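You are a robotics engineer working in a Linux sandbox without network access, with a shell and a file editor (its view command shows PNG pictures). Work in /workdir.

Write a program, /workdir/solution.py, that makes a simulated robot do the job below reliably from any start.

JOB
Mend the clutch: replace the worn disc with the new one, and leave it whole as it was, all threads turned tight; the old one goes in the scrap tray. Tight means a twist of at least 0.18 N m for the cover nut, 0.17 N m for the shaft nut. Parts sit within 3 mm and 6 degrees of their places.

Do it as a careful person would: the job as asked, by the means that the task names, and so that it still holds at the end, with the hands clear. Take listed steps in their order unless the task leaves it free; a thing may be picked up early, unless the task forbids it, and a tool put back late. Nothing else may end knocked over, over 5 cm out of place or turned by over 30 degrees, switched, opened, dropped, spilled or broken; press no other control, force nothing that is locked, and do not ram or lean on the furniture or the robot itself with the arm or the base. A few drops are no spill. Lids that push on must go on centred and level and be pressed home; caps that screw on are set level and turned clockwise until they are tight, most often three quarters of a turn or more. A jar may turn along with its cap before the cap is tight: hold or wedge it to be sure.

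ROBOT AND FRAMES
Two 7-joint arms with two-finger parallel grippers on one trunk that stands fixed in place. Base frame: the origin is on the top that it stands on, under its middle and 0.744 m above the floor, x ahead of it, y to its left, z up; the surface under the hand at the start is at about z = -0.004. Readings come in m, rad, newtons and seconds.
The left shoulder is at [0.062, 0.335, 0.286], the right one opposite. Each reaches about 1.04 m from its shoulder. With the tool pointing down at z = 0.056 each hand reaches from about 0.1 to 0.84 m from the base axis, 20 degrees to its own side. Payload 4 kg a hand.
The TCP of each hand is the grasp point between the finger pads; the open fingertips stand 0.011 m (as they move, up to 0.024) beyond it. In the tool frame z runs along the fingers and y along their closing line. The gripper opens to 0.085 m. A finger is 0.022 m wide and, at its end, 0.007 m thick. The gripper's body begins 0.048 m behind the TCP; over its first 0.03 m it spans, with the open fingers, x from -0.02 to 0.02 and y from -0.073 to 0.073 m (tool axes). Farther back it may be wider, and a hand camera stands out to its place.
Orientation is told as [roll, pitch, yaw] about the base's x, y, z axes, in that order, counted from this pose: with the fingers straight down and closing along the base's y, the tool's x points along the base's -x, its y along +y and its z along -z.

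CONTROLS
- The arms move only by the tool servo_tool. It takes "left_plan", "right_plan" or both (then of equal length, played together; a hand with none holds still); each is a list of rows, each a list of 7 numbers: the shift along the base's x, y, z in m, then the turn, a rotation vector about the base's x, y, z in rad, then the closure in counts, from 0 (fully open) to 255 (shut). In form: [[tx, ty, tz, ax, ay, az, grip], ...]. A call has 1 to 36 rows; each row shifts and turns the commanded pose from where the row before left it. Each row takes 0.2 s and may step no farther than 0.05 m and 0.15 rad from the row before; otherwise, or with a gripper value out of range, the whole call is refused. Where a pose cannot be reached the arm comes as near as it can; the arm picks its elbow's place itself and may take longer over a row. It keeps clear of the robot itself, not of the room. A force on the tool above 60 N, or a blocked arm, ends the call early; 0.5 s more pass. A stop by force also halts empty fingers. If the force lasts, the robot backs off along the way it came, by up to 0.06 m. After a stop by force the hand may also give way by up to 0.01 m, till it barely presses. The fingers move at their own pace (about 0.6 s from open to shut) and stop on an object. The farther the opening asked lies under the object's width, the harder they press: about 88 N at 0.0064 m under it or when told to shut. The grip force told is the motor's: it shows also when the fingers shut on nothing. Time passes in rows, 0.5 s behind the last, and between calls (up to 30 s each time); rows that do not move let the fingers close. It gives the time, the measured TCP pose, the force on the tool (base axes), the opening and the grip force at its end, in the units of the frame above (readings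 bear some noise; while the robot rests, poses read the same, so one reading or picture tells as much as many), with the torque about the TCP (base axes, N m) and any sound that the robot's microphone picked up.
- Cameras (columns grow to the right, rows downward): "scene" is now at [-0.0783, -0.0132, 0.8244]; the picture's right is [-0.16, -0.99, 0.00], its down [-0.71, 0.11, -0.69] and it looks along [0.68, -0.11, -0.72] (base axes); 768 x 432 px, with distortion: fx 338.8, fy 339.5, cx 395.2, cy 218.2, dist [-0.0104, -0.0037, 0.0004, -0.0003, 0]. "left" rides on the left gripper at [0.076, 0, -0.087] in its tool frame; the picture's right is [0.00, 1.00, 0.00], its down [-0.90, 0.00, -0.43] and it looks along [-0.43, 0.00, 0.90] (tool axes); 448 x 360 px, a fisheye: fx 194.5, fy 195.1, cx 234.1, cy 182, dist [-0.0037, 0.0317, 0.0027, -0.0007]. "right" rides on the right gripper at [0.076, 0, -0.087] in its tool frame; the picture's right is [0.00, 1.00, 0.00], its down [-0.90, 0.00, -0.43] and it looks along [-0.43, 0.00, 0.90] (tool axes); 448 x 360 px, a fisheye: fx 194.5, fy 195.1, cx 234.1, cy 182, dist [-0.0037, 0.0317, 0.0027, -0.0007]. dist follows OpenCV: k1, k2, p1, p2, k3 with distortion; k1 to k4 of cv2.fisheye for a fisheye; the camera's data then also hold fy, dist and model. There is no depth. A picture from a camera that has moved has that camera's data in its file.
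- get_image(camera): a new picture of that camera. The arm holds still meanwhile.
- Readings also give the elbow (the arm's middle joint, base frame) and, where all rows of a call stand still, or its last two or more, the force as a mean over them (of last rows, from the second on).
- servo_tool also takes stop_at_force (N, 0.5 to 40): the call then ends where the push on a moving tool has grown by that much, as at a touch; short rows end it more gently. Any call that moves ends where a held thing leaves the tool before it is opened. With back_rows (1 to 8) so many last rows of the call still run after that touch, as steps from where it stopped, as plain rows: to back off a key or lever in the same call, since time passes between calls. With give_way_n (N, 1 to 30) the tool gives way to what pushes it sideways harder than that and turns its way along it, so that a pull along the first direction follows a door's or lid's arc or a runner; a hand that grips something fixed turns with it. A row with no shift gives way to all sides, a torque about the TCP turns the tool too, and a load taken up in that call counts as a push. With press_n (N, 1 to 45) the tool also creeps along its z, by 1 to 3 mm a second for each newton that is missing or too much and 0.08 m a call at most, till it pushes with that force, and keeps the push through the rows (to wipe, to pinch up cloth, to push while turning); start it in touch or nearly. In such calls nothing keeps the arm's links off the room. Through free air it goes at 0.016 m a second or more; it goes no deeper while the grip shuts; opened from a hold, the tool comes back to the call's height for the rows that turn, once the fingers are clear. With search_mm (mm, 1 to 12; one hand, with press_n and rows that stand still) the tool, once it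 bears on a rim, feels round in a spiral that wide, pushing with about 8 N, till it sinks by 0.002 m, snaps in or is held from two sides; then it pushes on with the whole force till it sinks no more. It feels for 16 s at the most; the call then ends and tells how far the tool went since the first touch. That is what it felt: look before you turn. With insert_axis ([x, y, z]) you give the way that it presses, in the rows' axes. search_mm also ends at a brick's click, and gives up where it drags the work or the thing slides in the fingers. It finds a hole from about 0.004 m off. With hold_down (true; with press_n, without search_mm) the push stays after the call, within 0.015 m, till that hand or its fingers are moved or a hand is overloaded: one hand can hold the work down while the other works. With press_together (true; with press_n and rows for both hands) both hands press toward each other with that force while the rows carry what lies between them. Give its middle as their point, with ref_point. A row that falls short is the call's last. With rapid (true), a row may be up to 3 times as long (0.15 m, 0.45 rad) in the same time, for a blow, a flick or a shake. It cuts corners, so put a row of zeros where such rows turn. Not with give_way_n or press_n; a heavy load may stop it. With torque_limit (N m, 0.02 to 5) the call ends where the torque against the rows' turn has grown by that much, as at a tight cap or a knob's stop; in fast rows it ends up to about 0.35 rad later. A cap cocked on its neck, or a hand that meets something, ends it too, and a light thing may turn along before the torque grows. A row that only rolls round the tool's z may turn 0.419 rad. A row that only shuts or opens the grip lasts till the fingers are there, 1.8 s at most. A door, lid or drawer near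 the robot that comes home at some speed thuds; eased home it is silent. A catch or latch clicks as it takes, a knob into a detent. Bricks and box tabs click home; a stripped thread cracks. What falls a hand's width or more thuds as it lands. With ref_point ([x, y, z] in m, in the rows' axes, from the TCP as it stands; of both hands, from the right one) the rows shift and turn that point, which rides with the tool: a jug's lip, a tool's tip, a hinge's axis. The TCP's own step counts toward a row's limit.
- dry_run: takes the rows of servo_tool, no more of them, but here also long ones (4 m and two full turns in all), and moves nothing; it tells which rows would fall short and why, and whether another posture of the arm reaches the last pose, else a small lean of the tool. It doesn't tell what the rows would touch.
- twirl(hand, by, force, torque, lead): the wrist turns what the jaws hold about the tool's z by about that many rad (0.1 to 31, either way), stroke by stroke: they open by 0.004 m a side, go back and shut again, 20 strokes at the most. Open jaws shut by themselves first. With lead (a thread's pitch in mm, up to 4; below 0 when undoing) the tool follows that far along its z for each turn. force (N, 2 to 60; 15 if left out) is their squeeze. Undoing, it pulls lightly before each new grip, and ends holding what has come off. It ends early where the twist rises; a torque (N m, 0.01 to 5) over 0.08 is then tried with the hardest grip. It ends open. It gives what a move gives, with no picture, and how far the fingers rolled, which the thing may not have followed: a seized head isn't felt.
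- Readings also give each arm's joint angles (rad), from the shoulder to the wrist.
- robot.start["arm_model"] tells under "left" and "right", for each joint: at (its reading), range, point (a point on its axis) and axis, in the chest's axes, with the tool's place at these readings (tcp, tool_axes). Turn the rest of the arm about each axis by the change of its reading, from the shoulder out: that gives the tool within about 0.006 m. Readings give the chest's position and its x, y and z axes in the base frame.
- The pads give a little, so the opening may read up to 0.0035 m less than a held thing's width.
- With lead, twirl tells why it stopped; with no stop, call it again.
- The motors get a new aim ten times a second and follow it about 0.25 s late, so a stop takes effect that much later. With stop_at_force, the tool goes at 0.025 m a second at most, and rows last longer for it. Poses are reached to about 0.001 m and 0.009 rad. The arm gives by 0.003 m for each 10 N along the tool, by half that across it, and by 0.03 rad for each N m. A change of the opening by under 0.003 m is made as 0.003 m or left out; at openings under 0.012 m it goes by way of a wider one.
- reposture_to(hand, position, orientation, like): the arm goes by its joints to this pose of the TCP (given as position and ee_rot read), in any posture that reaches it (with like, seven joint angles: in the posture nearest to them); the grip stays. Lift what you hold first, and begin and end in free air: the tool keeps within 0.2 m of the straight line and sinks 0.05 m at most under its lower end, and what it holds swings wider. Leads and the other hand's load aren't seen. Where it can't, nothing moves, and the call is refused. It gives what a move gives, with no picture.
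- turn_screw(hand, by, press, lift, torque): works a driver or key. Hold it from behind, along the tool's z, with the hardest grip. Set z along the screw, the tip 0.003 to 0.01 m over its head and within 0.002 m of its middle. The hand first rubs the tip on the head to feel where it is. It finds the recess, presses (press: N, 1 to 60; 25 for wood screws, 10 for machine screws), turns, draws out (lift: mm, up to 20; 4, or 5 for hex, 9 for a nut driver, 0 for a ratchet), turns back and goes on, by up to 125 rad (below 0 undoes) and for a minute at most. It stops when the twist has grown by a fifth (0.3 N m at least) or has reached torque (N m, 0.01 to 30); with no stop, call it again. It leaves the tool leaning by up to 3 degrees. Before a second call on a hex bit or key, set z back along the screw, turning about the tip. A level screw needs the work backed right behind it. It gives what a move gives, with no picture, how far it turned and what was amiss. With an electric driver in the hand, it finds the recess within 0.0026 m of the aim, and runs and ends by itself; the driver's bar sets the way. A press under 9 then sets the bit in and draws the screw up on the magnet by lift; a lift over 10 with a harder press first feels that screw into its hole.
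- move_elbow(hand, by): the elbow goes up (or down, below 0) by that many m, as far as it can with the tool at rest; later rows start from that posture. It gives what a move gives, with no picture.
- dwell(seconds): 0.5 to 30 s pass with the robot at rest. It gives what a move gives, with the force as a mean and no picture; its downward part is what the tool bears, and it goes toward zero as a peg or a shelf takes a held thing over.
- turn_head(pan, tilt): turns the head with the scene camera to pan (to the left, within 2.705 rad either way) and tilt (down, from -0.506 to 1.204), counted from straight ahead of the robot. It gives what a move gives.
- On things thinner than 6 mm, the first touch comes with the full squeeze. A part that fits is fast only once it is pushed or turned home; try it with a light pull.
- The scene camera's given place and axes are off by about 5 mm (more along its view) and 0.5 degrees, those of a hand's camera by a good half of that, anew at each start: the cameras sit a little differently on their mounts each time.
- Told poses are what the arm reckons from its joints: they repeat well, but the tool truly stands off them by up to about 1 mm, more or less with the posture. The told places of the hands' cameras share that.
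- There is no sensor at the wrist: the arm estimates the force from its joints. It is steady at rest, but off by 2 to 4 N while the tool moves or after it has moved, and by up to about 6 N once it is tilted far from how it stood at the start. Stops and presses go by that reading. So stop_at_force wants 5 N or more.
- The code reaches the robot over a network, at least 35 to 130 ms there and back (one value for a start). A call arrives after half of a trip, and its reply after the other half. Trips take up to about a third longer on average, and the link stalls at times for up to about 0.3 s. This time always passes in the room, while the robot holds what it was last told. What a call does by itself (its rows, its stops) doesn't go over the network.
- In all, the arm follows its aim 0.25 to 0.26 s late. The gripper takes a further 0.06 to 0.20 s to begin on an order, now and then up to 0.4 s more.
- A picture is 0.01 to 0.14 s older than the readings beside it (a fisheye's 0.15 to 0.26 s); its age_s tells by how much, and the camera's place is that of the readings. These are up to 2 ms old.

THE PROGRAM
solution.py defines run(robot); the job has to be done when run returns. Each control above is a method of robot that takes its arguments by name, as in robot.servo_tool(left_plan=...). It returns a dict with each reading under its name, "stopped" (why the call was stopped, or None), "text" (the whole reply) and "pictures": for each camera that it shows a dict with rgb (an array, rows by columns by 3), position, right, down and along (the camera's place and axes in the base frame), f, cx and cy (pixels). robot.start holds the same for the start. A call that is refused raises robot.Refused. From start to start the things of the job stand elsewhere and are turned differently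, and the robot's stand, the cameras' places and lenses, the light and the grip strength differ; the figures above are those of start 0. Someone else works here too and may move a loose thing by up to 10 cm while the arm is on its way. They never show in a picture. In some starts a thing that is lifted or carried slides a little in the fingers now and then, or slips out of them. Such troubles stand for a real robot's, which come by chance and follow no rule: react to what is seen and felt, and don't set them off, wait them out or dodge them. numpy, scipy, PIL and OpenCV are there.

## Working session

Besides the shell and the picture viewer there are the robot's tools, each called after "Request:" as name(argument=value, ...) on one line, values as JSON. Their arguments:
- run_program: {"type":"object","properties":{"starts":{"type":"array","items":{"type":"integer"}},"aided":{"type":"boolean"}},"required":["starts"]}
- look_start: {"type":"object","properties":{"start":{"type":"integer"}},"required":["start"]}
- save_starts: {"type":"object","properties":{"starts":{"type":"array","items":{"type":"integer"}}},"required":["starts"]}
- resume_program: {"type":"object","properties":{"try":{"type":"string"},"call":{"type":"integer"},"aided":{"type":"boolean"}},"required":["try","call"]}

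Start 0 reads:
time_s: 0.0
left_position: [0.4535, 0.0774, 0.3659]
left_ee_rot: [0.0, 0.0, 0.0]
left_force: [0.0, 0.0, 0.0]
left_torque: [-0.02, 0.0, -0.02]
left_opening: 0.0851
left_finger_force: 0.1
left_joint angles: [0.384, 0.391, -0.297, 1.199, 0.112, 1.567, 2.482]
left_elbow: [0.2089, 0.276, 0.6761]
right_position: [0.4127, -0.3531, 0.3847]
right_ee_rot: [0.0, -0.002, 0.0]
right_force: [0.1, 0.0, 0.0]
right_torque: [0.01, 0.02, 0.01]
right_opening: 0.0851
right_finger_force: 0.1
right_joint angles: [1.976, -0.567, 1.34, 1.539, 0.557, 1.719, 2.56]
right_elbow: [0.1561, -0.529, 0.6441]
chest position: [-0.0001, 0.0, 0.2859]
chest axes: [[1.0, -0.0001, 0.0], [0.0001, 1.0, 0.0], [0.0, 0.0, 1.0]]
head pan, tilt: [-0.159, 0.808]
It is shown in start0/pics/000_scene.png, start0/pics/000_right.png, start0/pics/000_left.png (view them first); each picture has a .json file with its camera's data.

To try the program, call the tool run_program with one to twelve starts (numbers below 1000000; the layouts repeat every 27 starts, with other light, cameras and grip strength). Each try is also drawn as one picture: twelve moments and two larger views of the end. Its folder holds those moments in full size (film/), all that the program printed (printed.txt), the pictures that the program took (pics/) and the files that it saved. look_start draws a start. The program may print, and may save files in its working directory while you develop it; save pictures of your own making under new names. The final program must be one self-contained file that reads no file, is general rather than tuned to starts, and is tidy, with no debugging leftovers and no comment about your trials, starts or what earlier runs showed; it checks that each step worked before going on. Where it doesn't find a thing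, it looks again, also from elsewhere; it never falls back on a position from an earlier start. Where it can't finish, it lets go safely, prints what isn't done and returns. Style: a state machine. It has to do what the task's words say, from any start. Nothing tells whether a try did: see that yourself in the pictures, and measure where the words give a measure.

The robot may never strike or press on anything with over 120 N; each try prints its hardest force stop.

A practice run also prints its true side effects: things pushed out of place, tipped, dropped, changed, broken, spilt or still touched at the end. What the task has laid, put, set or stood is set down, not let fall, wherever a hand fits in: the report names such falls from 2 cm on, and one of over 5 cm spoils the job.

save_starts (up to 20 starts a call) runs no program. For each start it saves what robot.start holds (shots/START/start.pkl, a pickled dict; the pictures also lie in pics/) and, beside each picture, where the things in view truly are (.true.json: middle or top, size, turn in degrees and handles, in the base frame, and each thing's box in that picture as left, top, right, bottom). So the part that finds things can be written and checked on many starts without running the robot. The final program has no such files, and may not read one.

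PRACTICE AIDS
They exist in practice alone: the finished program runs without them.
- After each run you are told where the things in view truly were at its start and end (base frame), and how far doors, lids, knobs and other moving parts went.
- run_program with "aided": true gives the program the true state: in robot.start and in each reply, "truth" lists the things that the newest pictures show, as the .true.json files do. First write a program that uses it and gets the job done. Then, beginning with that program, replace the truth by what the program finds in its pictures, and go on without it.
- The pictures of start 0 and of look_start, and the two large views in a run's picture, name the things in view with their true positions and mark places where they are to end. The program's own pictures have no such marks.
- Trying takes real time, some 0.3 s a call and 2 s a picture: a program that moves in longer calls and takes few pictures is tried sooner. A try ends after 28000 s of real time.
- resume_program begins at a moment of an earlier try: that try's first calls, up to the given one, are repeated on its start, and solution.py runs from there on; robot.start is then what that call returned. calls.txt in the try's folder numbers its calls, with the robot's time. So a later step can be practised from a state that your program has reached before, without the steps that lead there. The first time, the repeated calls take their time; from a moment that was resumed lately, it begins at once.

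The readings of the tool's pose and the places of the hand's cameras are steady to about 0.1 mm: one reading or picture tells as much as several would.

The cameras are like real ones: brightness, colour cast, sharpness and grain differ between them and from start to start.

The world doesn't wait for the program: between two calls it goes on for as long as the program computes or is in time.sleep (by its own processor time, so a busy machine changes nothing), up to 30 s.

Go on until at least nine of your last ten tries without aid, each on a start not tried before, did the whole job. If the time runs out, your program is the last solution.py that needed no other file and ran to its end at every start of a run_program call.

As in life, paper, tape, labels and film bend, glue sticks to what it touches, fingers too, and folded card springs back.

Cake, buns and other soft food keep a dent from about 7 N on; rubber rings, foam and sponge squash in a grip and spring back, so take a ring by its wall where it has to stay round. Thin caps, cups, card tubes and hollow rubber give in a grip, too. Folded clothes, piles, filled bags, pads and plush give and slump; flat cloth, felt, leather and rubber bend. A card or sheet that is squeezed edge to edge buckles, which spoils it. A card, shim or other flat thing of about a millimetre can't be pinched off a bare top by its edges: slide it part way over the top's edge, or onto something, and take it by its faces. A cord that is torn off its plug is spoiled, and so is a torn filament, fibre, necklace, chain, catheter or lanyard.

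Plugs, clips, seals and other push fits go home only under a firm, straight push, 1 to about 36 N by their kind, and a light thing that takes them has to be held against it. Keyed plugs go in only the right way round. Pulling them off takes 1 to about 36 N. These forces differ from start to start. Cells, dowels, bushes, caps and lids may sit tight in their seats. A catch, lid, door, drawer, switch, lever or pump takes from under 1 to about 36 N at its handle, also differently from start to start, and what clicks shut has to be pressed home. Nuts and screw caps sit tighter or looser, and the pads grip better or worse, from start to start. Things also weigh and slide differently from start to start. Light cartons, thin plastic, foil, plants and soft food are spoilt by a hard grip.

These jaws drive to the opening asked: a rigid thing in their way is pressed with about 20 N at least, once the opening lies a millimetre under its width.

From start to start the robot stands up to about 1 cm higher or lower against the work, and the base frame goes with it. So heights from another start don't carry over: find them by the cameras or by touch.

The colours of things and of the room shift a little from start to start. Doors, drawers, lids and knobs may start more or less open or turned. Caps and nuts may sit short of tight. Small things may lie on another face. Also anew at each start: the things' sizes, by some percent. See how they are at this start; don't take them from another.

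```bash
cd /workdir; ls -laR . | head -50; cat start0/pics/*.json; nproc; free -g; python3 -c "import cv2, scipy, numpy; print(cv2.__version__, scipy.__version__, numpy.__version__)"
```

```text
.:
total 16
drwxr-xr-x  4 agent agent 4096 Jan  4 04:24 .
drwxr-xr-x 22 root  root  4096 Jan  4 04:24 ..
drwxr-xr-x  2 agent agent 4096 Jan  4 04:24 pics
drwxr-xr-x  3 agent agent 4096 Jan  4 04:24 start0

./pics:
total 8
drwxr-xr-x 2 agent agent 4096 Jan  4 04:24 .
drwxr-xr-x 4 agent agent 4096 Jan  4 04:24 ..

./start0:
total 12
drwxr-xr-x 3 agent agent 4096 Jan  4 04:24 .
drwxr-xr-x 4 agent agent 4096 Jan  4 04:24 ..
drwxr-xr-x 2 agent agent 4096 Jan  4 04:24 pics

./start0/pics:
total 952
drwxr-xr-x 2 agent agent   4096 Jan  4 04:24 .
drwxr-xr-x 3 agent agent   4096 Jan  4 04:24 ..
-rw-r--r-- 1 agent agent    270 Jan  1  1970 000_left.json
-rw-r--r-- 1 agent agent 248475 Jan  1  1970 000_left.png
-rw-r--r-- 1 agent agent    272 Jan  1  1970 000_right.json
-rw-r--r-- 1 agent agent 241679 Jan  1  1970 000_right.png
-rw-r--r-- 1 agent agent    280 Jan  1  1970 000_scene.json
-rw-r--r-- 1 agent agent 458454 Jan  1  1970 000_scene.png
{"position": [0.3774, 0.0789, 0.4527], "right": [-0.0006, 1.0, -0.0], "down": [0.9023, 0.0005, 0.4311], "along": [0.4311, 0.0003, -0.9023], "f": 194.5, "cx": 234.1, "cy": 182.0, "fy": 195.1, "dist": [-0.0037, 0.0317, 0.0027, -0.0007], "model": "fisheye", "age_s": 0.169}{"position": [0.3358, -0.3539, 0.4712], "right": [-0.0011, 1.0, 0.0007], "down": [0.9018, 0.0006, 0.4321], "along": [0.4321, 0.001, -0.9018], "f": 194.5, "cx": 234.1, "cy": 182.0, "fy": 195.1, "dist": [-0.0037, 0.0317, 0.0027, -0.0007], "model": "fisheye", "age_s": 0.166}{"position": [-0.0783, -0.0132, 0.8244], "right": [-0.159, -0.9873, 0.0], "down": [-0.7135, 0.1149, -0.6911], "along":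 [0.6823, -0.1099, -0.7227], "f": 338.8, "cx": 395.2, "cy": 218.2, "fy": 339.5, "dist": [-0.0104, -0.0037, 0.0004, -0.0003, 0], "model": "radial", "age_s": 0.048}2
               total        used        free      shared  buff/cache   available
Mem:               3           0           3           0           0           3
Swap:              0           0           0
4.12.0 1.16.1 2.3.5
```

View /workdir/start0/pics/000_scene.png

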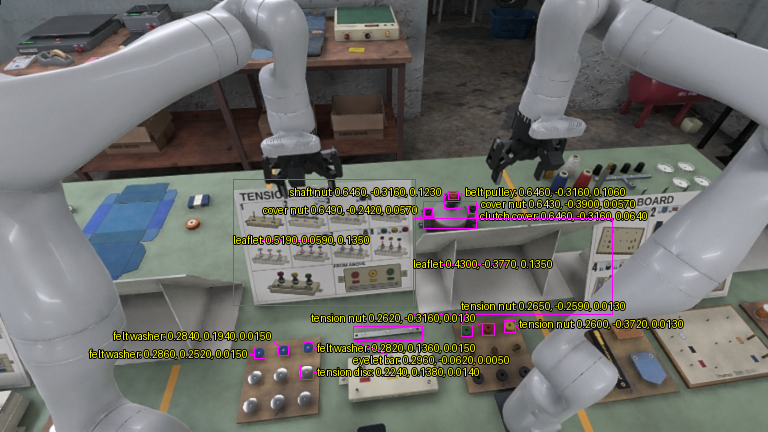

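View /workdir/start0/pics/000_right.png

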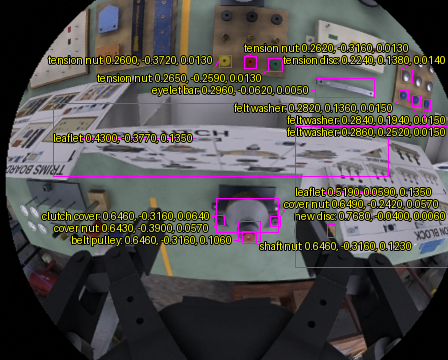

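View /workdir/start0/pics/000_left.png

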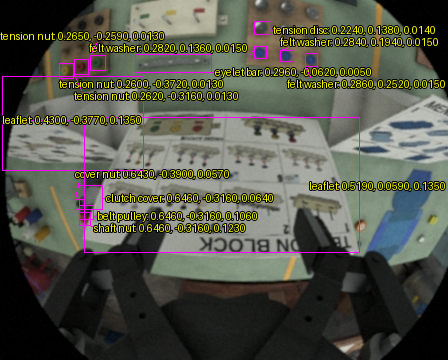

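Request:
save_starts(starts=[0,1,2,3,4,5,6,7,8,9,10,11,12,13,14,15,16,17,18,19])

```text
shots/0: start.pkl, pics/000_scene.true.json, pics/000_right.true.json, pics/000_left.true.json
shots/1: start.pkl, pics/000_scene.true.json, pics/000_right.true.json, pics/000_left.true.json
shots/2: start.pkl, pics/000_scene.true.json, pics/000_right.true.json, pics/000_left.true.json
shots/3: start.pkl, pics/000_scene.true.json, pics/000_right.true.json, pics/000_left.true.json
shots/4: start.pkl, pics/000_scene.true.json, pics/000_right.true.json, pics/000_left.true.json
shots/5: start.pkl, pics/000_scene.true.json, pics/000_right.true.json, pics/000_left.true.json
shots/6: start.pkl, pics/000_scene.true.json, pics/000_right.true.json, pics/000_left.true.json
shots/7: start.pkl, pics/000_scene.true.json, pics/000_right.true.json, pics/000_left.true.json
shots/8: start.pkl, pics/000_scene.true.json, pics/000_right.true.json, pics/000_left.true.json
shots/9: start.pkl, pics/000_scene.true.json, pics/000_right.true.json, pics/000_left.true.json
shots/10: start.pkl, pics/000_scene.true.json, pics/000_right.true.json, pics/000_left.true.json
shots/11: start.pkl, pics/000_scene.true.json, pics/000_right.true.json, pics/000_left.true.json
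shots/12: start.pkl, pics/000_scene.true.json, pics/000_right.true.json, pics/000_left.true.json
shots/13: start.pkl, pics/000_scene.true.json, pics/000_right.true.json, pics/000_left.true.json
shots/14: start.pkl, pics/000_scene.true.json, pics/000_right.true.json, pics/000_left.true.json
shots/15: start.pkl, pics/000_scene.true.json, pics/000_right.true.json, pics/000_left.true.json
shots/16: start.pkl, pics/000_scene.true.json, pics/000_right.true.json, pics/000_left.true.json
shots/17: start.pkl, pics/000_scene.true.json, pics/000_right.true.json, pics/000_left.true.json
shots/18: start.pkl, pics/000_scene.true.json, pics/000_right.true.json, pics/000_left.true.json
shots/19: start.pkl, pics/000_scene.true.json, pics/000_right.true.json, pics/000_left.true.json
```

Request:
look_start(start=1)

```text
time_s: 0.0
left_position: [0.536, 0.0886, 0.3191]
left_ee_rot: [0.0, 0.0, 0.0]
left_force: [0.0, 0.0, 0.0]
left_torque: [0.01, 0.01, 0.01]
left_opening: 0.0853
left_finger_force: 0.0
left_joint angles: [0.209, 0.604, -0.527, 1.058, 0.29, 1.548, 2.478]
left_elbow: [0.292, 0.287, 0.6338]
right_position: [0.4574, -0.293, 0.3494]
right_ee_rot: [-0.002, 0.0, 0.0]
right_force: [0.0, 0.0, 0.0]
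right_torque: [0.0, -0.01, 0.0]
right_opening: 0.0853
right_finger_force: 0.1
right_joint angles: [-0.757, 0.571, -1.468, 1.459, 0.569, 1.609, 2.477]
right_elbow: [0.2131, -0.4908, 0.6428]
chest position: [-0.0001, 0.0001, 0.2856]
chest axes: [[1.0, -0.0002, 0.0], [0.0002, 1.0, 0.0], [0.0, 0.0, 1.0]]
head pan, tilt: [-0.187, 0.86]
pictures: runs/002_start1/pics/000_scene.png, runs/002_start1/pics/000_right.png, runs/002_start1/pics/000_left.png
```

View /workdir/runs/002_start1/pics/000_scene.png

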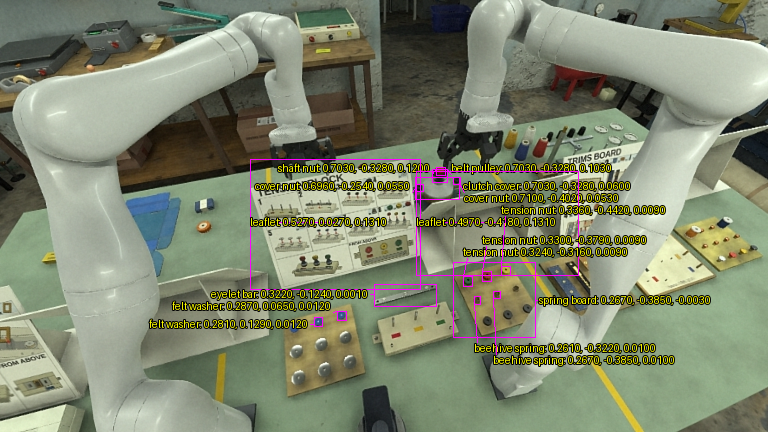

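```bash
cd /workdir; ls -R shots/0 runs; cat shots/0/pics/000_scene.true.json; echo; cat shots/0/pics/000_right.true.json; python3 -c "
import pickle
d=pickle.load(open('shots/0/start.pkl','rb'))
for k,v in d.items():
    if k=='pictures':
        for c,p in v.items(): print(c,{a:(b if a!='rgb' else b.shape) for a,b in p.items()})
    else: print(k,':',v)
"
```

```text
runs:
002_start1

runs/002_start1:
pics

runs/002_start1/pics:
000_left.json
000_left.png
000_right.json
000_right.png
000_scene.json
000_scene.png

shots/0:
pics
start.pkl

shots/0/pics:
000_left.json
000_left.png
000_left.true.json
000_right.json
000_right.png
000_right.true.json
000_scene.json
000_scene.png
000_scene.true.json
{"time_s": 0.0, "things": [{"name": "new disc", "centre": [0.768, -0.04, 0.006], "size": [0.087, 0.087, 0.02], "yaw": -172.0, "tilt": 0, "foot_top_z": [-0.004, 0.016]}, {"name": "clutch cover", "centre": [0.646, -0.316, 0.064], "size": [0.168, 0.115, 0.046], "yaw": 88.0, "tilt": 0, "foot_top_z": [0.04, 0.087], "box": [423, 201, 476, 228]}, {"name": "belt pulley", "centre": [0.646, -0.316, 0.106], "size": [0.054, 0.054, 0.017], "yaw": 88.0, "tilt": 0, "foot_top_z": [0.098, 0.114], "box": [444, 193, 461, 208]}, {"name": "cover nut", "centre": [0.643, -0.39, 0.057], "size": [0.024, 0.024, 0.019], "yaw": -117.0, "tilt": 0, "foot_top_z": [0.047, 0.067], "box": [468, 205, 477, 213]}, {"name": "cover nut", "centre": [0.649, -0.242, 0.057], "size": [0.024, 0.024, 0.019], "yaw": -55.0, "tilt": 0, "foot_top_z": [0.047, 0.067], "box": [424, 208, 432, 216]}, {"name": "shaft nut", "centre": [0.646, -0.316, 0.123], "size": [0.03, 0.03, 0.015], "yaw": 55.0, "tilt": 0, "foot_top_z": [0.116, 0.131], "box": [448, 191, 458, 199]}, {"name": "leaflet", "centre": [0.519, 0.059, 0.135], "size": [0.439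, 0.201, 0.277], "yaw": -92.0, "tilt": 0, "foot_top_z": [-0.004, 0.273], "box": [233, 179, 415, 305]}, {"name": "leaflet", "centre": [0.43, -0.377, 0.135], "size": [0.439, 0.201, 0.277], "yaw": 88.0, "tilt": 0, "foot_top_z": [-0.004, 0.273], "box": [413, 218, 612, 314]}, {"name": "felt washer", "centre": [0.282, 0.136, 0.015], "size": [0.024, 0.024, 0.004], "yaw": -92.0, "tilt": 0, "foot_top_z": [0.013, 0.017], "box": [303, 342, 313, 353]}, {"name": "tension nut", "centre": [0.26, -0.372, 0.013], "size": [0.026, 0.026, 0.015], "yaw": -92.0, "tilt": 0, "foot_top_z": [0.005, 0.021], "box": [504, 320, 515, 332]}, {"name": "tension nut", "centre": [0.262, -0.316, 0.013], "size": [0.026, 0.026, 0.015], "yaw": -92.0, "tilt": 0, "foot_top_z": [0.005, 0.021], "box": [482, 323, 494, 335]}, {"name": "felt washer", "centre": [0.284, 0.194, 0.015], "size": [0.024, 0.024, 0.004], "yaw": -92.0, "tilt": 0, "foot_top_z": [0.013, 0.017], "box": [278, 345, 288, 355]}, {"name": "tension nut", "centre": [0.265, -0.259, 0.013], "size": [0.026, 0.026, 0.015], "yaw": -92.0, "tilt": 0, "foot_top_z": [0.005, 0.021], "box": [461, 325, 472, 336]}, {"name": "eyelet bar", "centre": [0.296, -0.062, 0.005], "size": [0.176, 0.014, 0.017], "yaw": -92.0, "tilt": 0, "foot_top_z": [-0.004, 0.014], "box": [353, 326, 422, 340]}, {"name": "tension disc", "centre": [0.224, 0.138, 0.014], "size": [0.029, 0.029, 0.003], "yaw": -92.0, "tilt": 0, "foot_top_z": [0.013, 0.016], "box": [300, 365, 313, 379]}, {"name": "felt washer", "centre": [0.286, 0.252, 0.015], "size": [0.024, 0.024, 0.004], "yaw": -92.0, "tilt": 0, "foot_top_z": [0.013, 0.017], "box": [254, 347, 265, 358]}]}
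{"time_s": 0.0, "things": [{"name": "new disc", "centre": [0.768, -0.04, 0.006], "size": [0.087, 0.087, 0.02], "yaw": -172.0, "tilt": 0, "foot_top_z": [-0.004, 0.016], "box": [327, 224, 335, 237]}, {"name": "clutch cover", "centre": [0.646, -0.316, 0.064], "size": [0.168, 0.115, 0.046], "yaw": 88.0, "tilt": 0, "foot_top_z": [0.04, 0.087], "box": [216, 198, 278, 232]}, {"name": "belt pulley", "centre": [0.646, -0.316, 0.106], "size": [0.054, 0.054, 0.017], "yaw": 88.0, "tilt": 0, "foot_top_z": [0.098, 0.114], "box": [238, 221, 260, 241]}, {"name": "cover nut", "centre": [0.643, -0.39, 0.057], "size": [0.024, 0.024, 0.019], "yaw": -117.0, "tilt": 0, "foot_top_z": [0.047, 0.067], "box": [215, 215, 224, 225]}, {"name": "cover nut", "centre": [0.649, -0.242, 0.057], "size": [0.024, 0.024, 0.019], "yaw": -55.0, "tilt": 0, "foot_top_z": [0.047, 0.067], "box": [270, 216, 280, 226]}, {"name": "shaft nut", "centre": [0.646, -0.316, 0.123], "size": [0.03, 0.03, 0.015], "yaw": 55.0, "tilt": 0, "foot_top_z": [0.116, 0.131], "box": [242, 231, 256, 243]}, {"name": "leaflet", "centre": [0.519, 0.059, 0.135], "size": [0.439, 0.201, 0.277], "yaw": -92.0, "tilt": 0, "foot_top_z": [-0.004, 0.273], "box": [295, 126, 465, 267]}, {"name": "leaflet", "centre": [0.43, -0.377, 0.135], "size": [0.439, 0.201, 0.277], "yaw": 88.0, "tilt": 0, "foot_top_z": [-0.004, 0.273], "box": [53, 103, 388, 176]}, {"name": "felt washer", "centre": [0.282, 0.136, 0.015], "size": [0.024, 0.024, 0.004], "yaw": -92.0, "tilt": 0, "foot_top_z": [0.013, 0.017], "box": [399, 90, 408, 101]}, {"name": "tension nut", "centre": [0.26, -0.372, 0.013], "size": [0.026, 0.026, 0.015], "yaw": -92.0, "tilt": 0, "foot_top_z": [0.005, 0.021], "box": [219, 55, 231, 67]}, {"name": "tension nut", "centre": [0.262, -0.316, 0.013], "size":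 [0.026, 0.026, 0.015], "yaw": -92.0, "tilt": 0, "foot_top_z": [0.005, 0.021], "box": [244, 56, 256, 68]}, {"name": "felt washer", "centre": [0.284, 0.194, 0.015], "size": [0.024, 0.024, 0.004], "yaw": -92.0, "tilt": 0, "foot_top_z": [0.013, 0.017], "box": [412, 95, 420, 106]}, {"name": "tension nut", "centre": [0.265, -0.259, 0.013], "size": [0.026, 0.026, 0.015], "yaw": -92.0, "tilt": 0, "foot_top_z": [0.005, 0.021], "box": [268, 58, 282, 71]}, {"name": "eyelet bar", "centre": [0.296, -0.062, 0.005], "size": [0.176, 0.014, 0.017], "yaw": -92.0, "tilt": 0, "foot_top_z": [-0.004, 0.014], "box": [315, 78, 374, 97]}, {"name": "tension disc", "centre": [0.224, 0.138, 0.014], "size": [0.029, 0.029, 0.003], "yaw": -92.0, "tilt": 0, "foot_top_z": [0.013, 0.016], "box": [401, 69, 412, 83]}, {"name": "felt washer", "centre": [0.286, 0.252, 0.015], "size": [0.024, 0.024, 0.004], "yaw": -92.0, "tilt": 0, "foot_top_z": [0.013, 0.017], "box": [423, 99, 430, 110]}]}stopped : None
text : time_s: 0.0
left_position: [0.4535, 0.0774, 0.3659]
left_ee_rot: [0.0, 0.0, 0.0]
left_force: [0.0, 0.0, 0.0]
left_torque: [-0.02, 0.0, -0.02]
left_opening: 0.0851
left_finger_force: 0.1
left_joint angles: [0.384, 0.391, -0.297, 1.199, 0.112, 1.567, 2.482]
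left_elbow: [0.2089, 0.276, 0.6761]
right_position: [0.4127, -0.3531, 0.3847]
right_ee_rot: [0.0, -0.002, 0.0]
right_force: [0.1, 0.0, 0.0]
right_torque: [0.01, 0.02, 0.01]
right_opening: 0.0851
right_finger_force: 0.1
right_joint angles: [1.976, -0.567, 1.34, 1.539, 0.557, 1.719, 2.56]
right_elbow: [0.1561, -0.529, 0.6441]
chest position: [-0.0001, 0.0, 0.2859]
chest axes: [[1.0, -0.0001, 0.0], [0.0001, 1.0, 0.0], [0.0, 0.0, 1.0]]
head pan, tilt: [-0.159, 0.808]
time_s : 0.0
left_position : [0.4535, 0.0774, 0.3659]
left_ee_rot : [0.0, 0.0, 0.0]
left_force : [0.0, 0.0, 0.0]
left_torque : [-0.02, 0.0, -0.02]
left_opening : 0.0851
left_finger_force : 0.1
left_joint angles : [0.384, 0.391, -0.297, 1.199, 0.112, 1.567, 2.482]
left_elbow : [0.2089, 0.276, 0.6761]
right_position : [0.4127, -0.3531, 0.3847]
right_ee_rot : [0.0, -0.002, 0.0]
right_force : [0.1, 0.0, 0.0]
right_torque : [0.01, 0.02, 0.01]
right_opening : 0.0851
right_finger_force : 0.1
right_joint angles : [1.976, -0.567, 1.34, 1.539, 0.557, 1.719, 2.56]
right_elbow : [0.1561, -0.529, 0.6441]
chest position : [-0.0001, 0.0, 0.2859]
chest axes : [[1.0, -0.0001, 0.0], [0.0001, 1.0, 0.0], [0.0, 0.0, 1.0]]
head pan, tilt : [-0.159, 0.808]
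scene {'position': array([-0.0783, -0.0132,  0.8244]), 'right': array([-0.159 , -0.9873,  0.    ]), 'down': array([-0.7135,  0.1149, -0.6911]), 'along': array([ 0.6823, -0.1099, -0.7227]), 'f': 338.8, 'cx': 395.2, 'cy': 218.2, 'fy': 339.5, 'dist': array([-0.0104, -0.0037,  0.0004, -0.0003,  0.    ]), 'model': 'radial', 'age_s': 0.048, 'rgb': (432, 768, 3)}
right {'position': array([ 0.3358, -0.3539,  0.4712]), 'right': array([-1.1e-03,  1.0e+00,  7.0e-04]), 'down': array([9.018e-01, 6.000e-04, 4.321e-01]), 'along': array([ 0.4321,  0.001 , -0.9018]), 'f': 194.5, 'cx': 234.1, 'cy': 182.0, 'fy': 195.1, 'dist': array([-0.0037,  0.0317,  0.0027, -0.0007]), 'model': 'fisheye', 'age_s': 0.166, 'rgb': (360, 448, 3)}
left {'position': array([0.3774, 0.0789, 0.4527]), 'right': array([-6.e-04,  1.e+00, -0.e+00]), 'down': array([9.023e-01, 5.000e-04, 4.311e-01]), 'along': array([ 4.311e-01,  3.000e-04, -9.023e-01]), 'f': 194.5, 'cx': 234.1, 'cy': 182.0, 'fy': 195.1, 'dist': array([-0.0037,  0.0317,  0.0027, -0.0007]), 'model': 'fisheye', 'age_s': 0.169, 'rgb': (360, 448, 3)}
arm_model : {'left': {'at': [0.38467, 0.39078, -0.29671, 1.19834, 0.1117, 1.56765, 2.48099], 'range': [[-3.05433, 3.05433], [-2.19911, 2.19911], [-3.05433, 3.05433], [0.03491, 2.53073], [-3.05433, 3.05433], [-2.04204, 2.04204], [-3.05433, 3.05433]], 'point': [[0.06, 0.33, -0.1283], [0.062, 0.335, 0.0], [0.1387, 0.3108, 0.1946], [0.2091, 0.2757, 0.3898], [0.3698, 0.1429, 0.3899], [0.4533, 0.0778, 0.3896], [0.4533, 0.0776, 0.2222]], 'axis': [[0.0, 0.0, -1.0], [0.3752, 0.9269, 0.0], [0.3531, -0.1429, 0.9246], [0.6094, 0.785, -0.1113], [0.7897, -0.6134, -0.0028], [0.6134, 0.7897, 0.0002], [0.0004, 0.0, -1.0]], 'slides': [False, False, False, False, False, False, False], 'tcp': [0.4534, 0.0776, 0.0801], 'tool_axes':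 [[-1.0, -0.0002, -0.0004], [-0.0002, 1.0, -0.0001], [0.0004, 0.0, -1.0]]}, 'right': {'at': [1.97501, -0.56671, 1.34111, 1.53903, 0.55728, 1.71863, 2.55987], 'range': [[-3.05433, 3.05433], [-2.19911, 2.19911], [-3.05433, 3.05433], [0.03491, 2.53073], [-3.05433, 3.05433], [-2.04204, 2.04204], [-3.05433, 3.05433]], 'point': [[0.06, -0.33, -0.1283], [0.0649, -0.3279, 0.0], [0.1152, -0.4292, 0.1775], [0.1562, -0.5288, 0.3584], [0.325, -0.4113, 0.3927], [0.4124, -0.3535, 0.4085], [0.4126, -0.3532, 0.2411]], 'axis': [[0.0, 0.0, 1.0], [-0.9194, -0.3933, 0.0], [-0.2111, 0.4936, -0.8437], [-0.5325, 0.6658, 0.5227], [-0.826, -0.5437, -0.149], [-0.5498, 0.8353, -0.0002], [-0.0016, -0.0008, 1.0]], 'slides': [False, False, False, False, False, False, False], 'tcp': [0.4128, -0.3531, 0.099], 'tool_axes': [[-1.0, -0.0003, -0.0016], [-0.0003, 1.0, 0.0008], [0.0016, 0.0008, -1.0]]}}
```

Request:
save_starts(starts=[20,21,22,23,24,25,26])

```text
shots/20: start.pkl, pics/000_scene.true.json, pics/000_right.true.json, pics/000_left.true.json
shots/21: start.pkl, pics/000_scene.true.json, pics/000_right.true.json, pics/000_left.true.json
shots/22: start.pkl, pics/000_scene.true.json, pics/000_right.true.json, pics/000_left.true.json
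shots/23: start.pkl, pics/000_scene.true.json, pics/000_right.true.json, pics/000_left.true.json
shots/24: start.pkl, pics/000_scene.true.json, pics/000_right.true.json, pics/000_left.true.json
shots/25: start.pkl, pics/000_scene.true.json, pics/000_right.true.json, pics/000_left.true.json
shots/26: start.pkl, pics/000_scene.true.json, pics/000_right.true.json, pics/000_left.true.json
```

```bash
cd /workdir; cat > lst.py <<'E'
import json,glob,pickle
names=set()
for s in range(27):
    seen={}
    for c in ['scene','right','left']:
        for t in json.load(open(f'shots/{s}/pics/000_{c}.true.json'))['things']:
            names.add(t['name'])
            if any(k in t['name'] for k in ['tension','felt','eyelet','spring']): continue
            seen.setdefault((t['name'],tuple(t['centre'])),(t,[]))[1].append(c[0] if 'box' in t else '-')
    d=pickle.load(open(f'shots/{s}/start.pkl','rb'))
    print('---',s,d['left_position'],d['right_position'],d['head pan, tilt'])
    for k,(t,c) in sorted(seen.items()):
        print('  ',t['name'],t['centre'],t['size'],t['yaw'],t['foot_top_z'],''.join(c))
print(names)
E
python3 lst.py
```

```text
--- 0 [0.4535, 0.0774, 0.3659] [0.4127, -0.3531, 0.3847] [-0.159, 0.808]
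   belt pulley [0.646, -0.316, 0.106] [0.054, 0.054, 0.017] 88.0 [0.098, 0.114] srl
   clutch cover [0.646, -0.316, 0.064] [0.168, 0.115, 0.046] 88.0 [0.04, 0.087] srl
   cover nut [0.643, -0.39, 0.057] [0.024, 0.024, 0.019] -117.0 [0.047, 0.067] srl
   cover nut [0.649, -0.242, 0.057] [0.024, 0.024, 0.019] -55.0 [0.047, 0.067] sr-
   leaflet [0.43, -0.377, 0.135] [0.439, 0.201, 0.277] 88.0 [-0.004, 0.273] srl
   leaflet [0.519, 0.059, 0.135] [0.439, 0.201, 0.277] -92.0 [-0.004, 0.273] srl
   new disc [0.768, -0.04, 0.006] [0.087, 0.087, 0.02] -172.0 [-0.004, 0.016] -r-
   shaft nut [0.646, -0.316, 0.123] [0.03, 0.03, 0.015] 55.0 [0.116, 0.131] srl
--- 1 [0.536, 0.0886, 0.3191] [0.4574, -0.293, 0.3494] [-0.187, 0.86]
   belt pulley [0.703, -0.328, 0.103] [0.054, 0.054, 0.017] 95.0 [0.095, 0.112] sr-
   clutch cover [0.703, -0.328, 0.06] [0.17, 0.116, 0.047] 95.0 [0.037, 0.084] sr-
   cover nut [0.696, -0.254, 0.055] [0.024, 0.024, 0.02] -33.0 [0.045, 0.065] sr-
   cover nut [0.71, -0.402, 0.053] [0.024, 0.024, 0.02] 95.0 [0.043, 0.063] sr-
   leaflet [0.497, -0.418, 0.131] [0.439, 0.201, 0.277] 95.0 [-0.008, 0.27] srl
   leaflet [0.527, 0.027, 0.131] [0.439, 0.201, 0.277] -85.0 [-0.008, 0.27] srl
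   shaft nut [0.703, -0.328, 0.12] [0.03, 0.03, 0.015] 95.0 [0.112, 0.127] sr-Traceback (most recent call last):
  File "/workdir/lst.py", line 9, in <module>
    seen.setdefault((t['name'],tuple(t['centre'])),(t,[]))[1].append(c[0] if 'box' in t else '-')
                                     ~^^^^^^^^^^
KeyError: 'centre'
```

```bash
cd /workdir; cat > lst.py <<'E'
import json,glob,pickle
names=set()
for s in range(27):
    seen={}
    for c in ['scene','right','left']:
        for t in json.load(open(f'shots/{s}/pics/000_{c}.true.json'))['things']:
            names.add(t['name'])
            if any(k in t['name'] for k in ['tension','felt','eyelet','spring','cover nut','pulley']): continue
            if 'centre' not in t:
                seen.setdefault((t['name'],()),(t,[]))[1].append(c[0] if 'box' in t else '-'); continue
            seen.setdefault((t['name'],tuple(t['centre'])),(t,[]))[1].append(c[0] if 'box' in t else '-')
    d=pickle.load(open(f'shots/{s}/start.pkl','rb'))
    print('---',s,d['left_position'],d['right_position'],d['head pan, tilt'])
    for k,(t,c) in sorted(seen.items()):
        if 'centre' in t: print('  ',t['name'],t['centre'],t['size'],t['yaw'],''.join(c))
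        else: print('  ',t)
print(names)
E
python3 lst.py
```

```text
--- 0 [0.4535, 0.0774, 0.3659] [0.4127, -0.3531, 0.3847] [-0.159, 0.808]
   clutch cover [0.646, -0.316, 0.064] [0.168, 0.115, 0.046] 88.0 srl
   leaflet [0.43, -0.377, 0.135] [0.439, 0.201, 0.277] 88.0 srl
   leaflet [0.519, 0.059, 0.135] [0.439, 0.201, 0.277] -92.0 srl
   new disc [0.768, -0.04, 0.006] [0.087, 0.087, 0.02] -172.0 -r-
   shaft nut [0.646, -0.316, 0.123] [0.03, 0.03, 0.015] 55.0 srl
--- 1 [0.536, 0.0886, 0.3191] [0.4574, -0.293, 0.3494] [-0.187, 0.86]
   clutch cover [0.703, -0.328, 0.06] [0.17, 0.116, 0.047] 95.0 sr-
   leaflet [0.497, -0.418, 0.131] [0.439, 0.201, 0.277] 95.0 srl
   leaflet [0.527, 0.027, 0.131] [0.439, 0.201, 0.277] -85.0 srl
   shaft nut [0.703, -0.328, 0.12] [0.03, 0.03, 0.015] 95.0 sr-
--- 2 [0.4523, 0.0833, 0.3588] [0.269, -0.6077, 0.4055] [-0.03, 0.644]
   clutch cover [0.658, -0.284, 0.062] [0.171, 0.117, 0.047] 85.0 srl
   leaflet [0.355, -0.771, 0.123] [0.412, 0.189, 0.26] -95.0 srl
   leaflet [0.547, 0.096, 0.123] [0.412, 0.189, 0.26] -95.0 srl
   new disc [0.969, 0.155, 0.004] [0.088, 0.088, 0.021] -82.0 --l
   pocket sample [0.107, -0.605, 0.012] [0.056, 0.069, 0.004] -95.0 -r-
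   {'name': 'scrap tray', 'top': [0.781, 0.068, -0.003], 'size': [0.131, 0.125], 'yaw': 36.0}
   shaft nut [0.658, -0.284, 0.122] [0.03, 0.03, 0.015] -128.0 s-l
   waistband patch [0.2, -0.613, 0.012] [0.079, 0.053, 0.004] -95.0 srl
   zip sample [0.156, -0.53, 0.014] [0.029, 0.158, 0.008] -95.0 srl
--- 3 [0.3667, 0.0844, 0.4154] [0.3663, -0.2784, 0.3474] [-0.375, 0.876]
   clutch cover [0.676, -0.276, 0.063] [0.172, 0.117, 0.047] 85.0 srl
   leaflet [0.457, -0.327, 0.133] [0.439, 0.201, 0.277] 85.0 srl
   leaflet [0.566, 0.105, 0.133] [0.439, 0.201, 0.277] -95.0 srl
   {'name': 'scrap tray', 'top': [0.789, -0.079, -0.002], 'size': [0.131, 0.119], 'yaw': 134.0}
   seat bush [0.178, -0.248, 0.008] [0.024, 0.024, 0.01] -95.0 srl
   shaft nut [0.676, -0.276, 0.125] [0.03, 0.03, 0.015] -84.0 srl
--- 4 [0.3634, 0.0969, 0.4008] [0.3028, -0.2249, 0.4208] [-0.138, 0.763]
   clutch cover [0.674, -0.267, 0.068] [0.172, 0.117, 0.047] 92.0 srl
   leaflet [0.463, -0.343, 0.133] [0.422, 0.193, 0.266] 92.0 srl
   leaflet [0.523, 0.099, 0.133] [0.422, 0.193, 0.266] -88.0 srl
   {'name': 'scrap tray', 'top': [0.857, -0.043, 0.004], 'size': [0.135, 0.135], 'yaw': 126.0}
   shaft nut [0.674, -0.267, 0.128] [0.03, 0.03, 0.015] 92.0 srl
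--- 5 [0.3643, 0.0917, 0.3975] [0.3213, -0.1963, 0.4131] [0.016, 0.782]
   clutch cover [0.677, -0.226, 0.061] [0.176, 0.12, 0.048] 92.0 srl
   leaflet [0.465, -0.302, 0.129] [0.439, 0.201, 0.277] 92.0 srl
   leaflet [0.525, 0.14, 0.129] [0.439, 0.201, 0.277] -88.0 srl
   new disc [0.925, 0.193, 0.001] [0.091, 0.091, 0.021] -47.0 --l
   {'name': 'scrap tray', 'top': [0.902, -0.092, -0.006], 'size': [0.142, 0.123], 'yaw': 125.0}
   shaft nut [0.677, -0.226, 0.122] [0.031, 0.031, 0.015] 92.0 sr-
--- 6 [0.3648, 0.092, 0.3773] [0.4474, -0.308, 0.3157] [0.051, 0.791]
   clutch cover [0.677, -0.23, 0.062] [0.169, 0.115, 0.046] 90.0 srl
   leaflet [0.463, -0.3, 0.133] [0.439, 0.201, 0.277] 90.0 srl
   leaflet [0.536, 0.14, 0.133] [0.439, 0.201, 0.277] -90.0 srl
   new disc [0.868, -0.058, 0.005] [0.087, 0.087, 0.02] 128.0 -r-
   shaft nut [0.677, -0.23, 0.122] [0.03, 0.03, 0.015] 157.0 sr-
--- 7 [0.3644, 0.2809, 0.3953] [0.3691, -0.0757, 0.4135] [-0.098, 1.208]
   clutch cover [0.303, 0.179, 0.071] [0.182, 0.124, 0.05] -96.0 srl
   leaflet [0.406, -0.203, 0.137] [0.439, 0.201, 0.277] 84.0 srl
   leaflet [0.522, 0.227, 0.137] [0.439, 0.201, 0.277] -96.0 srl
   new disc [0.059, -0.202, 0.009] [0.094, 0.094, 0.022] 127.0 srl
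   {'name': 'scrap tray', 'top': [0.201, -0.021, 0.002], 'size': [0.13, 0.126], 'yaw': -80.0}
   scrap tray [0.201, -0.021, 0.009] [0.141, 0.138, 0.021] -80.0 srl
   shaft nut [0.303, 0.179, 0.135] [0.032, 0.032, 0.016] -96.0 srl
--- 8 [0.4544, 0.0756, 0.3483] [0.3705, -0.2723, 0.3795] [-0.161, 0.773]
   clutch cover [0.656, -0.318, 0.064] [0.168, 0.115, 0.046] 83.0 srl
   leaflet [0.433, -0.361, 0.127] [0.415, 0.19, 0.262] 79.0 srl
   leaflet [0.56, 0.066, 0.127] [0.415, 0.19, 0.262] -97.0 srl
   new disc [0.842, -0.157, 0.006] [0.087, 0.087, 0.02] -106.0 -r-
   shaft nut [0.656, -0.318, 0.124] [0.03, 0.03, 0.015] 95.0 srl
--- 9 [0.3646, 0.0923, 0.3567] [0.4768, -0.2608, 0.3383] [0.023, 0.785]
   clutch cover [0.677, -0.249, 0.06] [0.17, 0.116, 0.047] 92.0 srl
   leaflet [0.465, -0.325, 0.131] [0.439, 0.201, 0.277] 92.0 srl
   leaflet [0.526, 0.117, 0.131] [0.439, 0.201, 0.277] -88.0 srl
   {'name': 'scrap tray', 'top': [0.828, -0.083, -0.004], 'size': [0.14, 0.131], 'yaw': -152.0}
   shaft nut [0.677, -0.249, 0.121] [0.03, 0.03, 0.015] -35.0 sr-
--- 10 [0.4581, 0.0441, 0.3965] [0.4471, -0.3095, 0.3429] [0.103, 0.785]
   clutch cover [0.692, -0.326, 0.065] [0.168, 0.114, 0.046] 95.0 srl
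   leaflet [0.485, -0.414, 0.135] [0.435, 0.2, 0.275] 95.0 srl
   leaflet [0.519, 0.031, 0.135] [0.435, 0.2, 0.275] -85.0 srl
   new disc [0.922, -0.156, 0.007] [0.087, 0.087, 0.02] 69.0 srl
   shaft nut [0.692, -0.326, 0.125] [0.03, 0.03, 0.015] -19.0 srl
--- 11 [0.3653, 0.0891, 0.3682] [0.276, -0.6061, 0.375] [-0.045, 0.763]
   clutch cover [0.682, -0.25, 0.063] [0.17, 0.116, 0.047] 88.0 srl
   leaflet [0.403, -0.75, 0.12] [0.395, 0.181, 0.25] -92.0 srl
   leaflet [0.553, 0.125, 0.12] [0.395, 0.181, 0.25] -92.0 srl
   new disc [0.886, 0.226, 0.005] [0.088, 0.088, 0.021] 40.0 -r-
   pocket sample [0.144, -0.604, 0.013] [0.059, 0.072, 0.004] -92.0 srl
   sample rest [0.191, -0.538, 0.003] [0.238, 0.198, 0.016] -92.0 srl
   shaft nut [0.682, -0.25, 0.122] [0.03, 0.03, 0.015] 88.0 s--
   waistband patch [0.243, -0.607, 0.012] [0.072, 0.048, 0.004] -92.0 srl
   zip sample [0.192, -0.517, 0.015] [0.03, 0.16, 0.008] -92.0 srl
--- 12 [0.4504, 0.0952, 0.3135] [0.3, -0.2267, 0.4147] [-0.117, 0.775]
   clutch cover [0.676, -0.249, 0.06] [0.169, 0.115, 0.046] 87.0 srl
   disc board [0.267, 0.272, 0.003] [0.183, 0.183, 0.02] -93.0 srl
   leaflet [0.459, -0.306, 0.125] [0.418, 0.192, 0.264] 87.0 srl
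   leaflet [0.557, 0.129, 0.125] [0.418, 0.192, 0.264] -93.0 srl
   {'name': 'scrap tray', 'top': [0.811, -0.012, -0.004], 'size': [0.129, 0.136], 'yaw': 173.0}
   shaft nut [0.676, -0.249, 0.12] [0.03, 0.03, 0.015] 7.0 srl
--- 13 [0.3661, 0.0862, 0.3839] [0.4716, -0.2698, 0.3354] [-0.099, 0.775]
   clutch cover [0.653, -0.276, 0.062] [0.171, 0.117, 0.047] 88.0 srl
   leaflet [0.437, -0.337, 0.132] [0.439, 0.201, 0.277] 88.0 srl
   leaflet [0.528, 0.099, 0.132] [0.439, 0.201, 0.277] -92.0 srl
   {'name': 'scrap tray', 'top': [0.786, -0.099, -0.002], 'size': [0.132, 0.133], 'yaw': 174.0}
   shaft nut [0.653, -0.276, 0.122] [0.03, 0.03, 0.015] 88.0 srl
--- 14 [0.5376, 0.081, 0.3126] [0.3639, -0.2812, 0.355] [-0.133, 0.77]
   clutch cover [0.659, -0.274, 0.06] [0.169, 0.115, 0.046] 88.0 srl
   leaflet [0.466, -0.342, 0.122] [0.413, 0.189, 0.261] 86.0 srl
   leaflet [0.531, 0.101, 0.122] [0.413, 0.189, 0.261] -92.0 srl
   new disc [0.8, -0.148, 0.002] [0.087, 0.087, 0.02] 133.0 sr-
   {'name': 'scrap tray', 'top': [0.87, 0.233, -0.004], 'size': [0.129, 0.129], 'yaw': 148.0}
   shaft nut [0.659, -0.274, 0.119] [0.03, 0.03, 0.015] -40.0 srl
--- 15 [0.4574, 0.0445, 0.4116] [0.3604, -0.2855, 0.4064] [-0.157, 0.745]
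   clutch cover [0.666, -0.281, 0.071] [0.182, 0.124, 0.05] 84.0 srl
   leaflet [0.446, -0.33, 0.133] [0.425, 0.195, 0.269] 84.0 srl
   leaflet [0.561, 0.101, 0.133] [0.425, 0.195, 0.269] -96.0 srl
   new disc [0.947, 0.156, 0.009] [0.094, 0.094, 0.022] -50.0 s-l
   {'name': 'scrap tray', 'top': [0.879, -0.061, 0.003], 'size': [0.147, 0.132], 'yaw': 20.0}
   shaft nut [0.666, -0.281, 0.136] [0.032, 0.032, 0.016] 156.0 srl
--- 16 [0.3638, 0.0937, 0.3804] [0.4429, -0.3151, 0.3441] [-0.126, 0.766]
   clutch cover [0.672, -0.243, 0.071] [0.179, 0.122, 0.049] 87.0 srl
   leaflet [0.455, -0.303, 0.134] [0.429, 0.197, 0.271] 87.0 srl
   leaflet [0.549, 0.133, 0.134] [0.429, 0.197, 0.271] -93.0 srl
   new disc [0.767, -0.021, 0.01] [0.093, 0.093, 0.022] 85.0 -r-
   {'name': 'scrap tray', 'top': [0.852, 0.132, 0.003], 'size': [0.13, 0.122], 'yaw': 87.0}
   shaft nut [0.672, -0.243, 0.134] [0.032, 0.032, 0.016] 87.0 srl
--- 17 [0.5351, 0.0901, 0.3162] [0.3068, -0.2184, 0.408] [-0.18, 0.796]
   clutch cover [0.703, -0.29, 0.058] [0.168, 0.115, 0.046] 96.0 srl
   leaflet [0.526, 0.065, 0.114] [0.393, 0.18, 0.248] -84.0 srl
   new disc [0.735, 0.154, 0.0] [0.087, 0.087, 0.02] -81.0 --l
   scrap tray [0.745, -0.051, 0.002] [0.156, 0.129, 0.024] -105.0 -rl
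   seat bush [0.201, -0.294, 0.004] [0.024, 0.024, 0.01] -84.0 srl
   shaft nut [0.703, -0.29, 0.116] [0.03, 0.03, 0.015] 96.0 -rl
--- 18 [0.37, 0.0701, 0.3987] [0.4484, -0.307, 0.3771] [-0.052, 0.796]
   clutch cover [0.681, -0.308, 0.072] [0.179, 0.122, 0.049] 95.0 srl
   leaflet [0.455, -0.408, 0.129] [0.41, 0.188, 0.259] 96.0 srl
   leaflet [0.509, 0.048, 0.129] [0.41, 0.188, 0.259] -85.0 srl
   new disc [0.8, 0.158, 0.011] [0.093, 0.093, 0.022] 167.0 -r-
   shaft nut [0.681, -0.308, 0.134] [0.031, 0.031, 0.016] 95.0 srl
--- 19 [0.4563, 0.0629, 0.4046] [0.4687, -0.275, 0.3268] [-0.12, 0.742]
   clutch cover [0.689, -0.31, 0.063] [0.174, 0.118, 0.048] 93.0 srl
   leaflet [0.474, -0.387, 0.125] [0.417, 0.191, 0.264] 92.0 srl
   leaflet [0.528, 0.052, 0.125] [0.417, 0.191, 0.264] -87.0 srl
   new disc [0.84, 0.214, 0.004] [0.09, 0.09, 0.021] 159.0 s-l
   {'name': 'scrap tray', 'top': [0.824, -0.05, -0.003], 'size': [0.141, 0.12], 'yaw': 165.0}
   shaft nut [0.689, -0.31, 0.124] [0.031, 0.031, 0.015] -56.0 srl
--- 20 [0.4582, 0.0428, 0.3854] [0.4564, -0.4186, 0.3238] [-0.154, 0.789]
   clutch cover [0.658, -0.293, 0.068] [0.179, 0.122, 0.049] 89.0 srl
   leaflet [0.443, -0.359, 0.133] [0.434, 0.199, 0.274] 89.0 srl
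   leaflet [0.524, 0.079, 0.133] [0.434, 0.199, 0.274] -91.0 srl
   new disc [0.84, -0.234, 0.007] [0.092, 0.092, 0.022] 106.0 sr-
   {'name': 'scrap tray', 'top': [0.825, 0.024, 0.0], 'size': [0.134, 0.127], 'yaw': 58.0}
   shaft nut [0.658, -0.293, 0.13] [0.031, 0.031, 0.016] 89.0 srl
--- 21 [0.3106, 0.3389, 0.3977] [0.3718, 0.0566, 0.3644] [0.246, 1.14]
   clutch cover [0.313, 0.399, 0.067] [0.169, 0.115, 0.047] -94.0 srl
   leaflet [0.428, 0.02, 0.135] [0.429, 0.197, 0.271] 86.0 srl
   leaflet [0.531, 0.454, 0.135] [0.429, 0.197, 0.271] -94.0 srl
   new disc [0.194, 0.151, 0.009] [0.088, 0.088, 0.02] 49.0 srl
   {'name': 'scrap tray', 'top': [0.162, -0.076, 0.003], 'size': [0.139, 0.138], 'yaw': -31.0}
   scrap tray [0.162, -0.076, 0.01] [0.151, 0.151, 0.023] -31.0 srl
   shaft nut [0.313, 0.399, 0.126] [0.03, 0.03, 0.015] -94.0 srl
--- 22 [0.3689, 0.0691, 0.4187] [0.4472, -0.309, 0.3319] [0.152, 0.691]
   clutch cover [0.665, -0.284, 0.067] [0.178, 0.121, 0.049] 90.0 srl
   leaflet [0.462, -0.358, 0.123] [0.402, 0.184, 0.254] 95.0 srl
   leaflet [0.526, 0.087, 0.123] [0.402, 0.184, 0.254] -90.0 srl
   new disc [0.735, -0.096, 0.007] [0.092, 0.092, 0.022] 81.0 -r-
   {'name': 'scrap tray', 'top': [0.786, 0.081, 0.0], 'size': [0.132, 0.12], 'yaw': 96.0}
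   shaft nut [0.665, -0.284, 0.13] [0.031, 0.031, 0.016] 90.0 srl
--- 23 [0.4448, 0.1173, 0.3177] [0.2771, -0.6051, 0.4068] [0.091, 0.887]
   clutch cover [0.666, -0.255, 0.069] [0.177, 0.121, 0.049] 88.0 srl
   leaflet [0.383, -0.754, 0.128] [0.412, 0.189, 0.26] -92.0 srl
   leaflet [0.54, 0.12, 0.128] [0.412, 0.189, 0.26] -92.0 srl
   new disc [0.833, 0.272, 0.009] [0.092, 0.092, 0.021] 46.0 -r-
   {'name': 'scrap tray', 'top': [0.802, 0.006, 0.002], 'size': [0.129, 0.136], 'yaw': 24.0}
   shaft nut [0.666, -0.255, 0.131] [0.031, 0.031, 0.016] 88.0 s-l
   waistband patch [0.22, -0.602, 0.017] [0.07, 0.047, 0.004] -92.0 sr-
--- 24 [0.5417, 0.0447, 0.3291] [0.3348, -0.3161, 0.4081] [-0.131, 0.775]
   clutch cover [0.686, -0.329, 0.068] [0.174, 0.118, 0.048] 94.0 srl
   leaflet [0.502, -0.392, 0.121] [0.389, 0.178, 0.245] 90.0 srl
   leaflet [0.518, 0.029, 0.121] [0.389, 0.178, 0.245] -86.0 srl
   new disc [0.821, -0.189, 0.008] [0.09, 0.09, 0.021] -133.0 sr-
   {'name': 'scrap tray', 'top': [0.743, 0.169, 0.002], 'size': [0.13, 0.134], 'yaw': -135.0}
   scrap tray [0.743, 0.169, 0.009] [0.141, 0.147, 0.021] -135.0 s-l
   shaft nut [0.686, -0.329, 0.128] [0.031, 0.031, 0.015] 94.0 srl
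--- 25 [0.4025, 0.5407, 0.3779] [0.3706, 0.0645, 0.3611] [0.328, 1.108]
   clutch cover [0.262, 0.259, 0.072] [0.18, 0.123, 0.049] -84.0 srl
   leaflet [0.44, -0.095, 0.136] [0.431, 0.198, 0.272] 96.0 srl
   leaflet [0.468, 0.35, 0.136] [0.431, 0.198, 0.272] -84.0 srl
   leaflet [0.472, 0.793, 0.136] [0.431, 0.198, 0.272] 96.0 srl
   new disc [0.197, -0.173, 0.011] [0.093, 0.093, 0.022] -34.0 srl
   {'name': 'scrap tray', 'top': [0.175, 0.076, 0.004], 'size': [0.135, 0.132], 'yaw': -161.0}
   scrap tray [0.175, 0.076, 0.011] [0.146, 0.144, 0.022] -161.0 srl
   shaft nut [0.262, 0.259, 0.137] [0.032, 0.032, 0.016] 83.0 srl
   square mast [0.215, 0.737, 0.115] [0.014, 0.014, 0.214] -84.0 srl
--- 26 [0.3674, 0.0796, 0.342] [0.4507, -0.3048, 0.3146] [-0.138, 0.611]
   clutch cover [0.686, -0.308, 0.065] [0.175, 0.119, 0.048] 94.0 srl
   leaflet [0.465, -0.391, 0.125] [0.413, 0.189, 0.261] 96.0 srl
   leaflet [0.519, 0.052, 0.125] [0.413, 0.189, 0.261] -86.0 srl
   new disc [0.768, -0.103, 0.005] [0.09, 0.09, 0.021] 145.0 -r-
   shaft nut [0.686, -0.308, 0.126] [0.031, 0.031, 0.015] -34.0 sr-
{'felt washer', 'sample rest', 'zip sample', 'tension nut', 'clutch cover', 'leaflet', 'shaft nut', 'square mast', 'waistband patch', 'eyelet bar', 'tension disc', 'pocket sample', 'new disc', 'seat bush', 'scrap tray', 'disc board', 'belt pulley', 'spring board', 'cover nut', 'beehive spring'}
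```

```bash
cd /workdir; mkdir -p v; cat > mont.py <<'E'
import sys,cv2,numpy as np
def mont(files,out,cols=2,scale=1.0,labels=None):
    ims=[cv2.imread(f) if isinstance(f,str) else f for f in files]
    ims=[cv2.resize(i,None,fx=scale,fy=scale,interpolation=cv2.INTER_CUBIC if scale>1 else cv2.INTER_AREA) for i in ims]
    h=max(i.shape[0] for i in ims); w=max(i.shape[1] for i in ims)
    rows=(len(ims)+cols-1)//cols
    M=np.zeros((rows*h,cols*w,3),np.uint8)
    for k,i in enumerate(ims):
        r,c=divmod(k,cols)
        M[r*h:r*h+i.shape[0],c*w:c*w+i.shape[1]]=i
        lab=labels[k] if labels else (files[k][-30:] if isinstance(files[k],str) else '')
        cv2.putText(M,str(lab),(c*w+3,r*h+14),0,0.45,(0,255,255),1)
    cv2.imwrite(out,M)
if __name__=='__main__':
    mont(sys.argv[4:],sys.argv[1],int(sys.argv[2]),float(sys.argv[3]))
E
python3 mont.py v/a.png 2 1 shots/{7,21,25,2,17,14}/pics/000_scene.png
```

```text
(no output)
```

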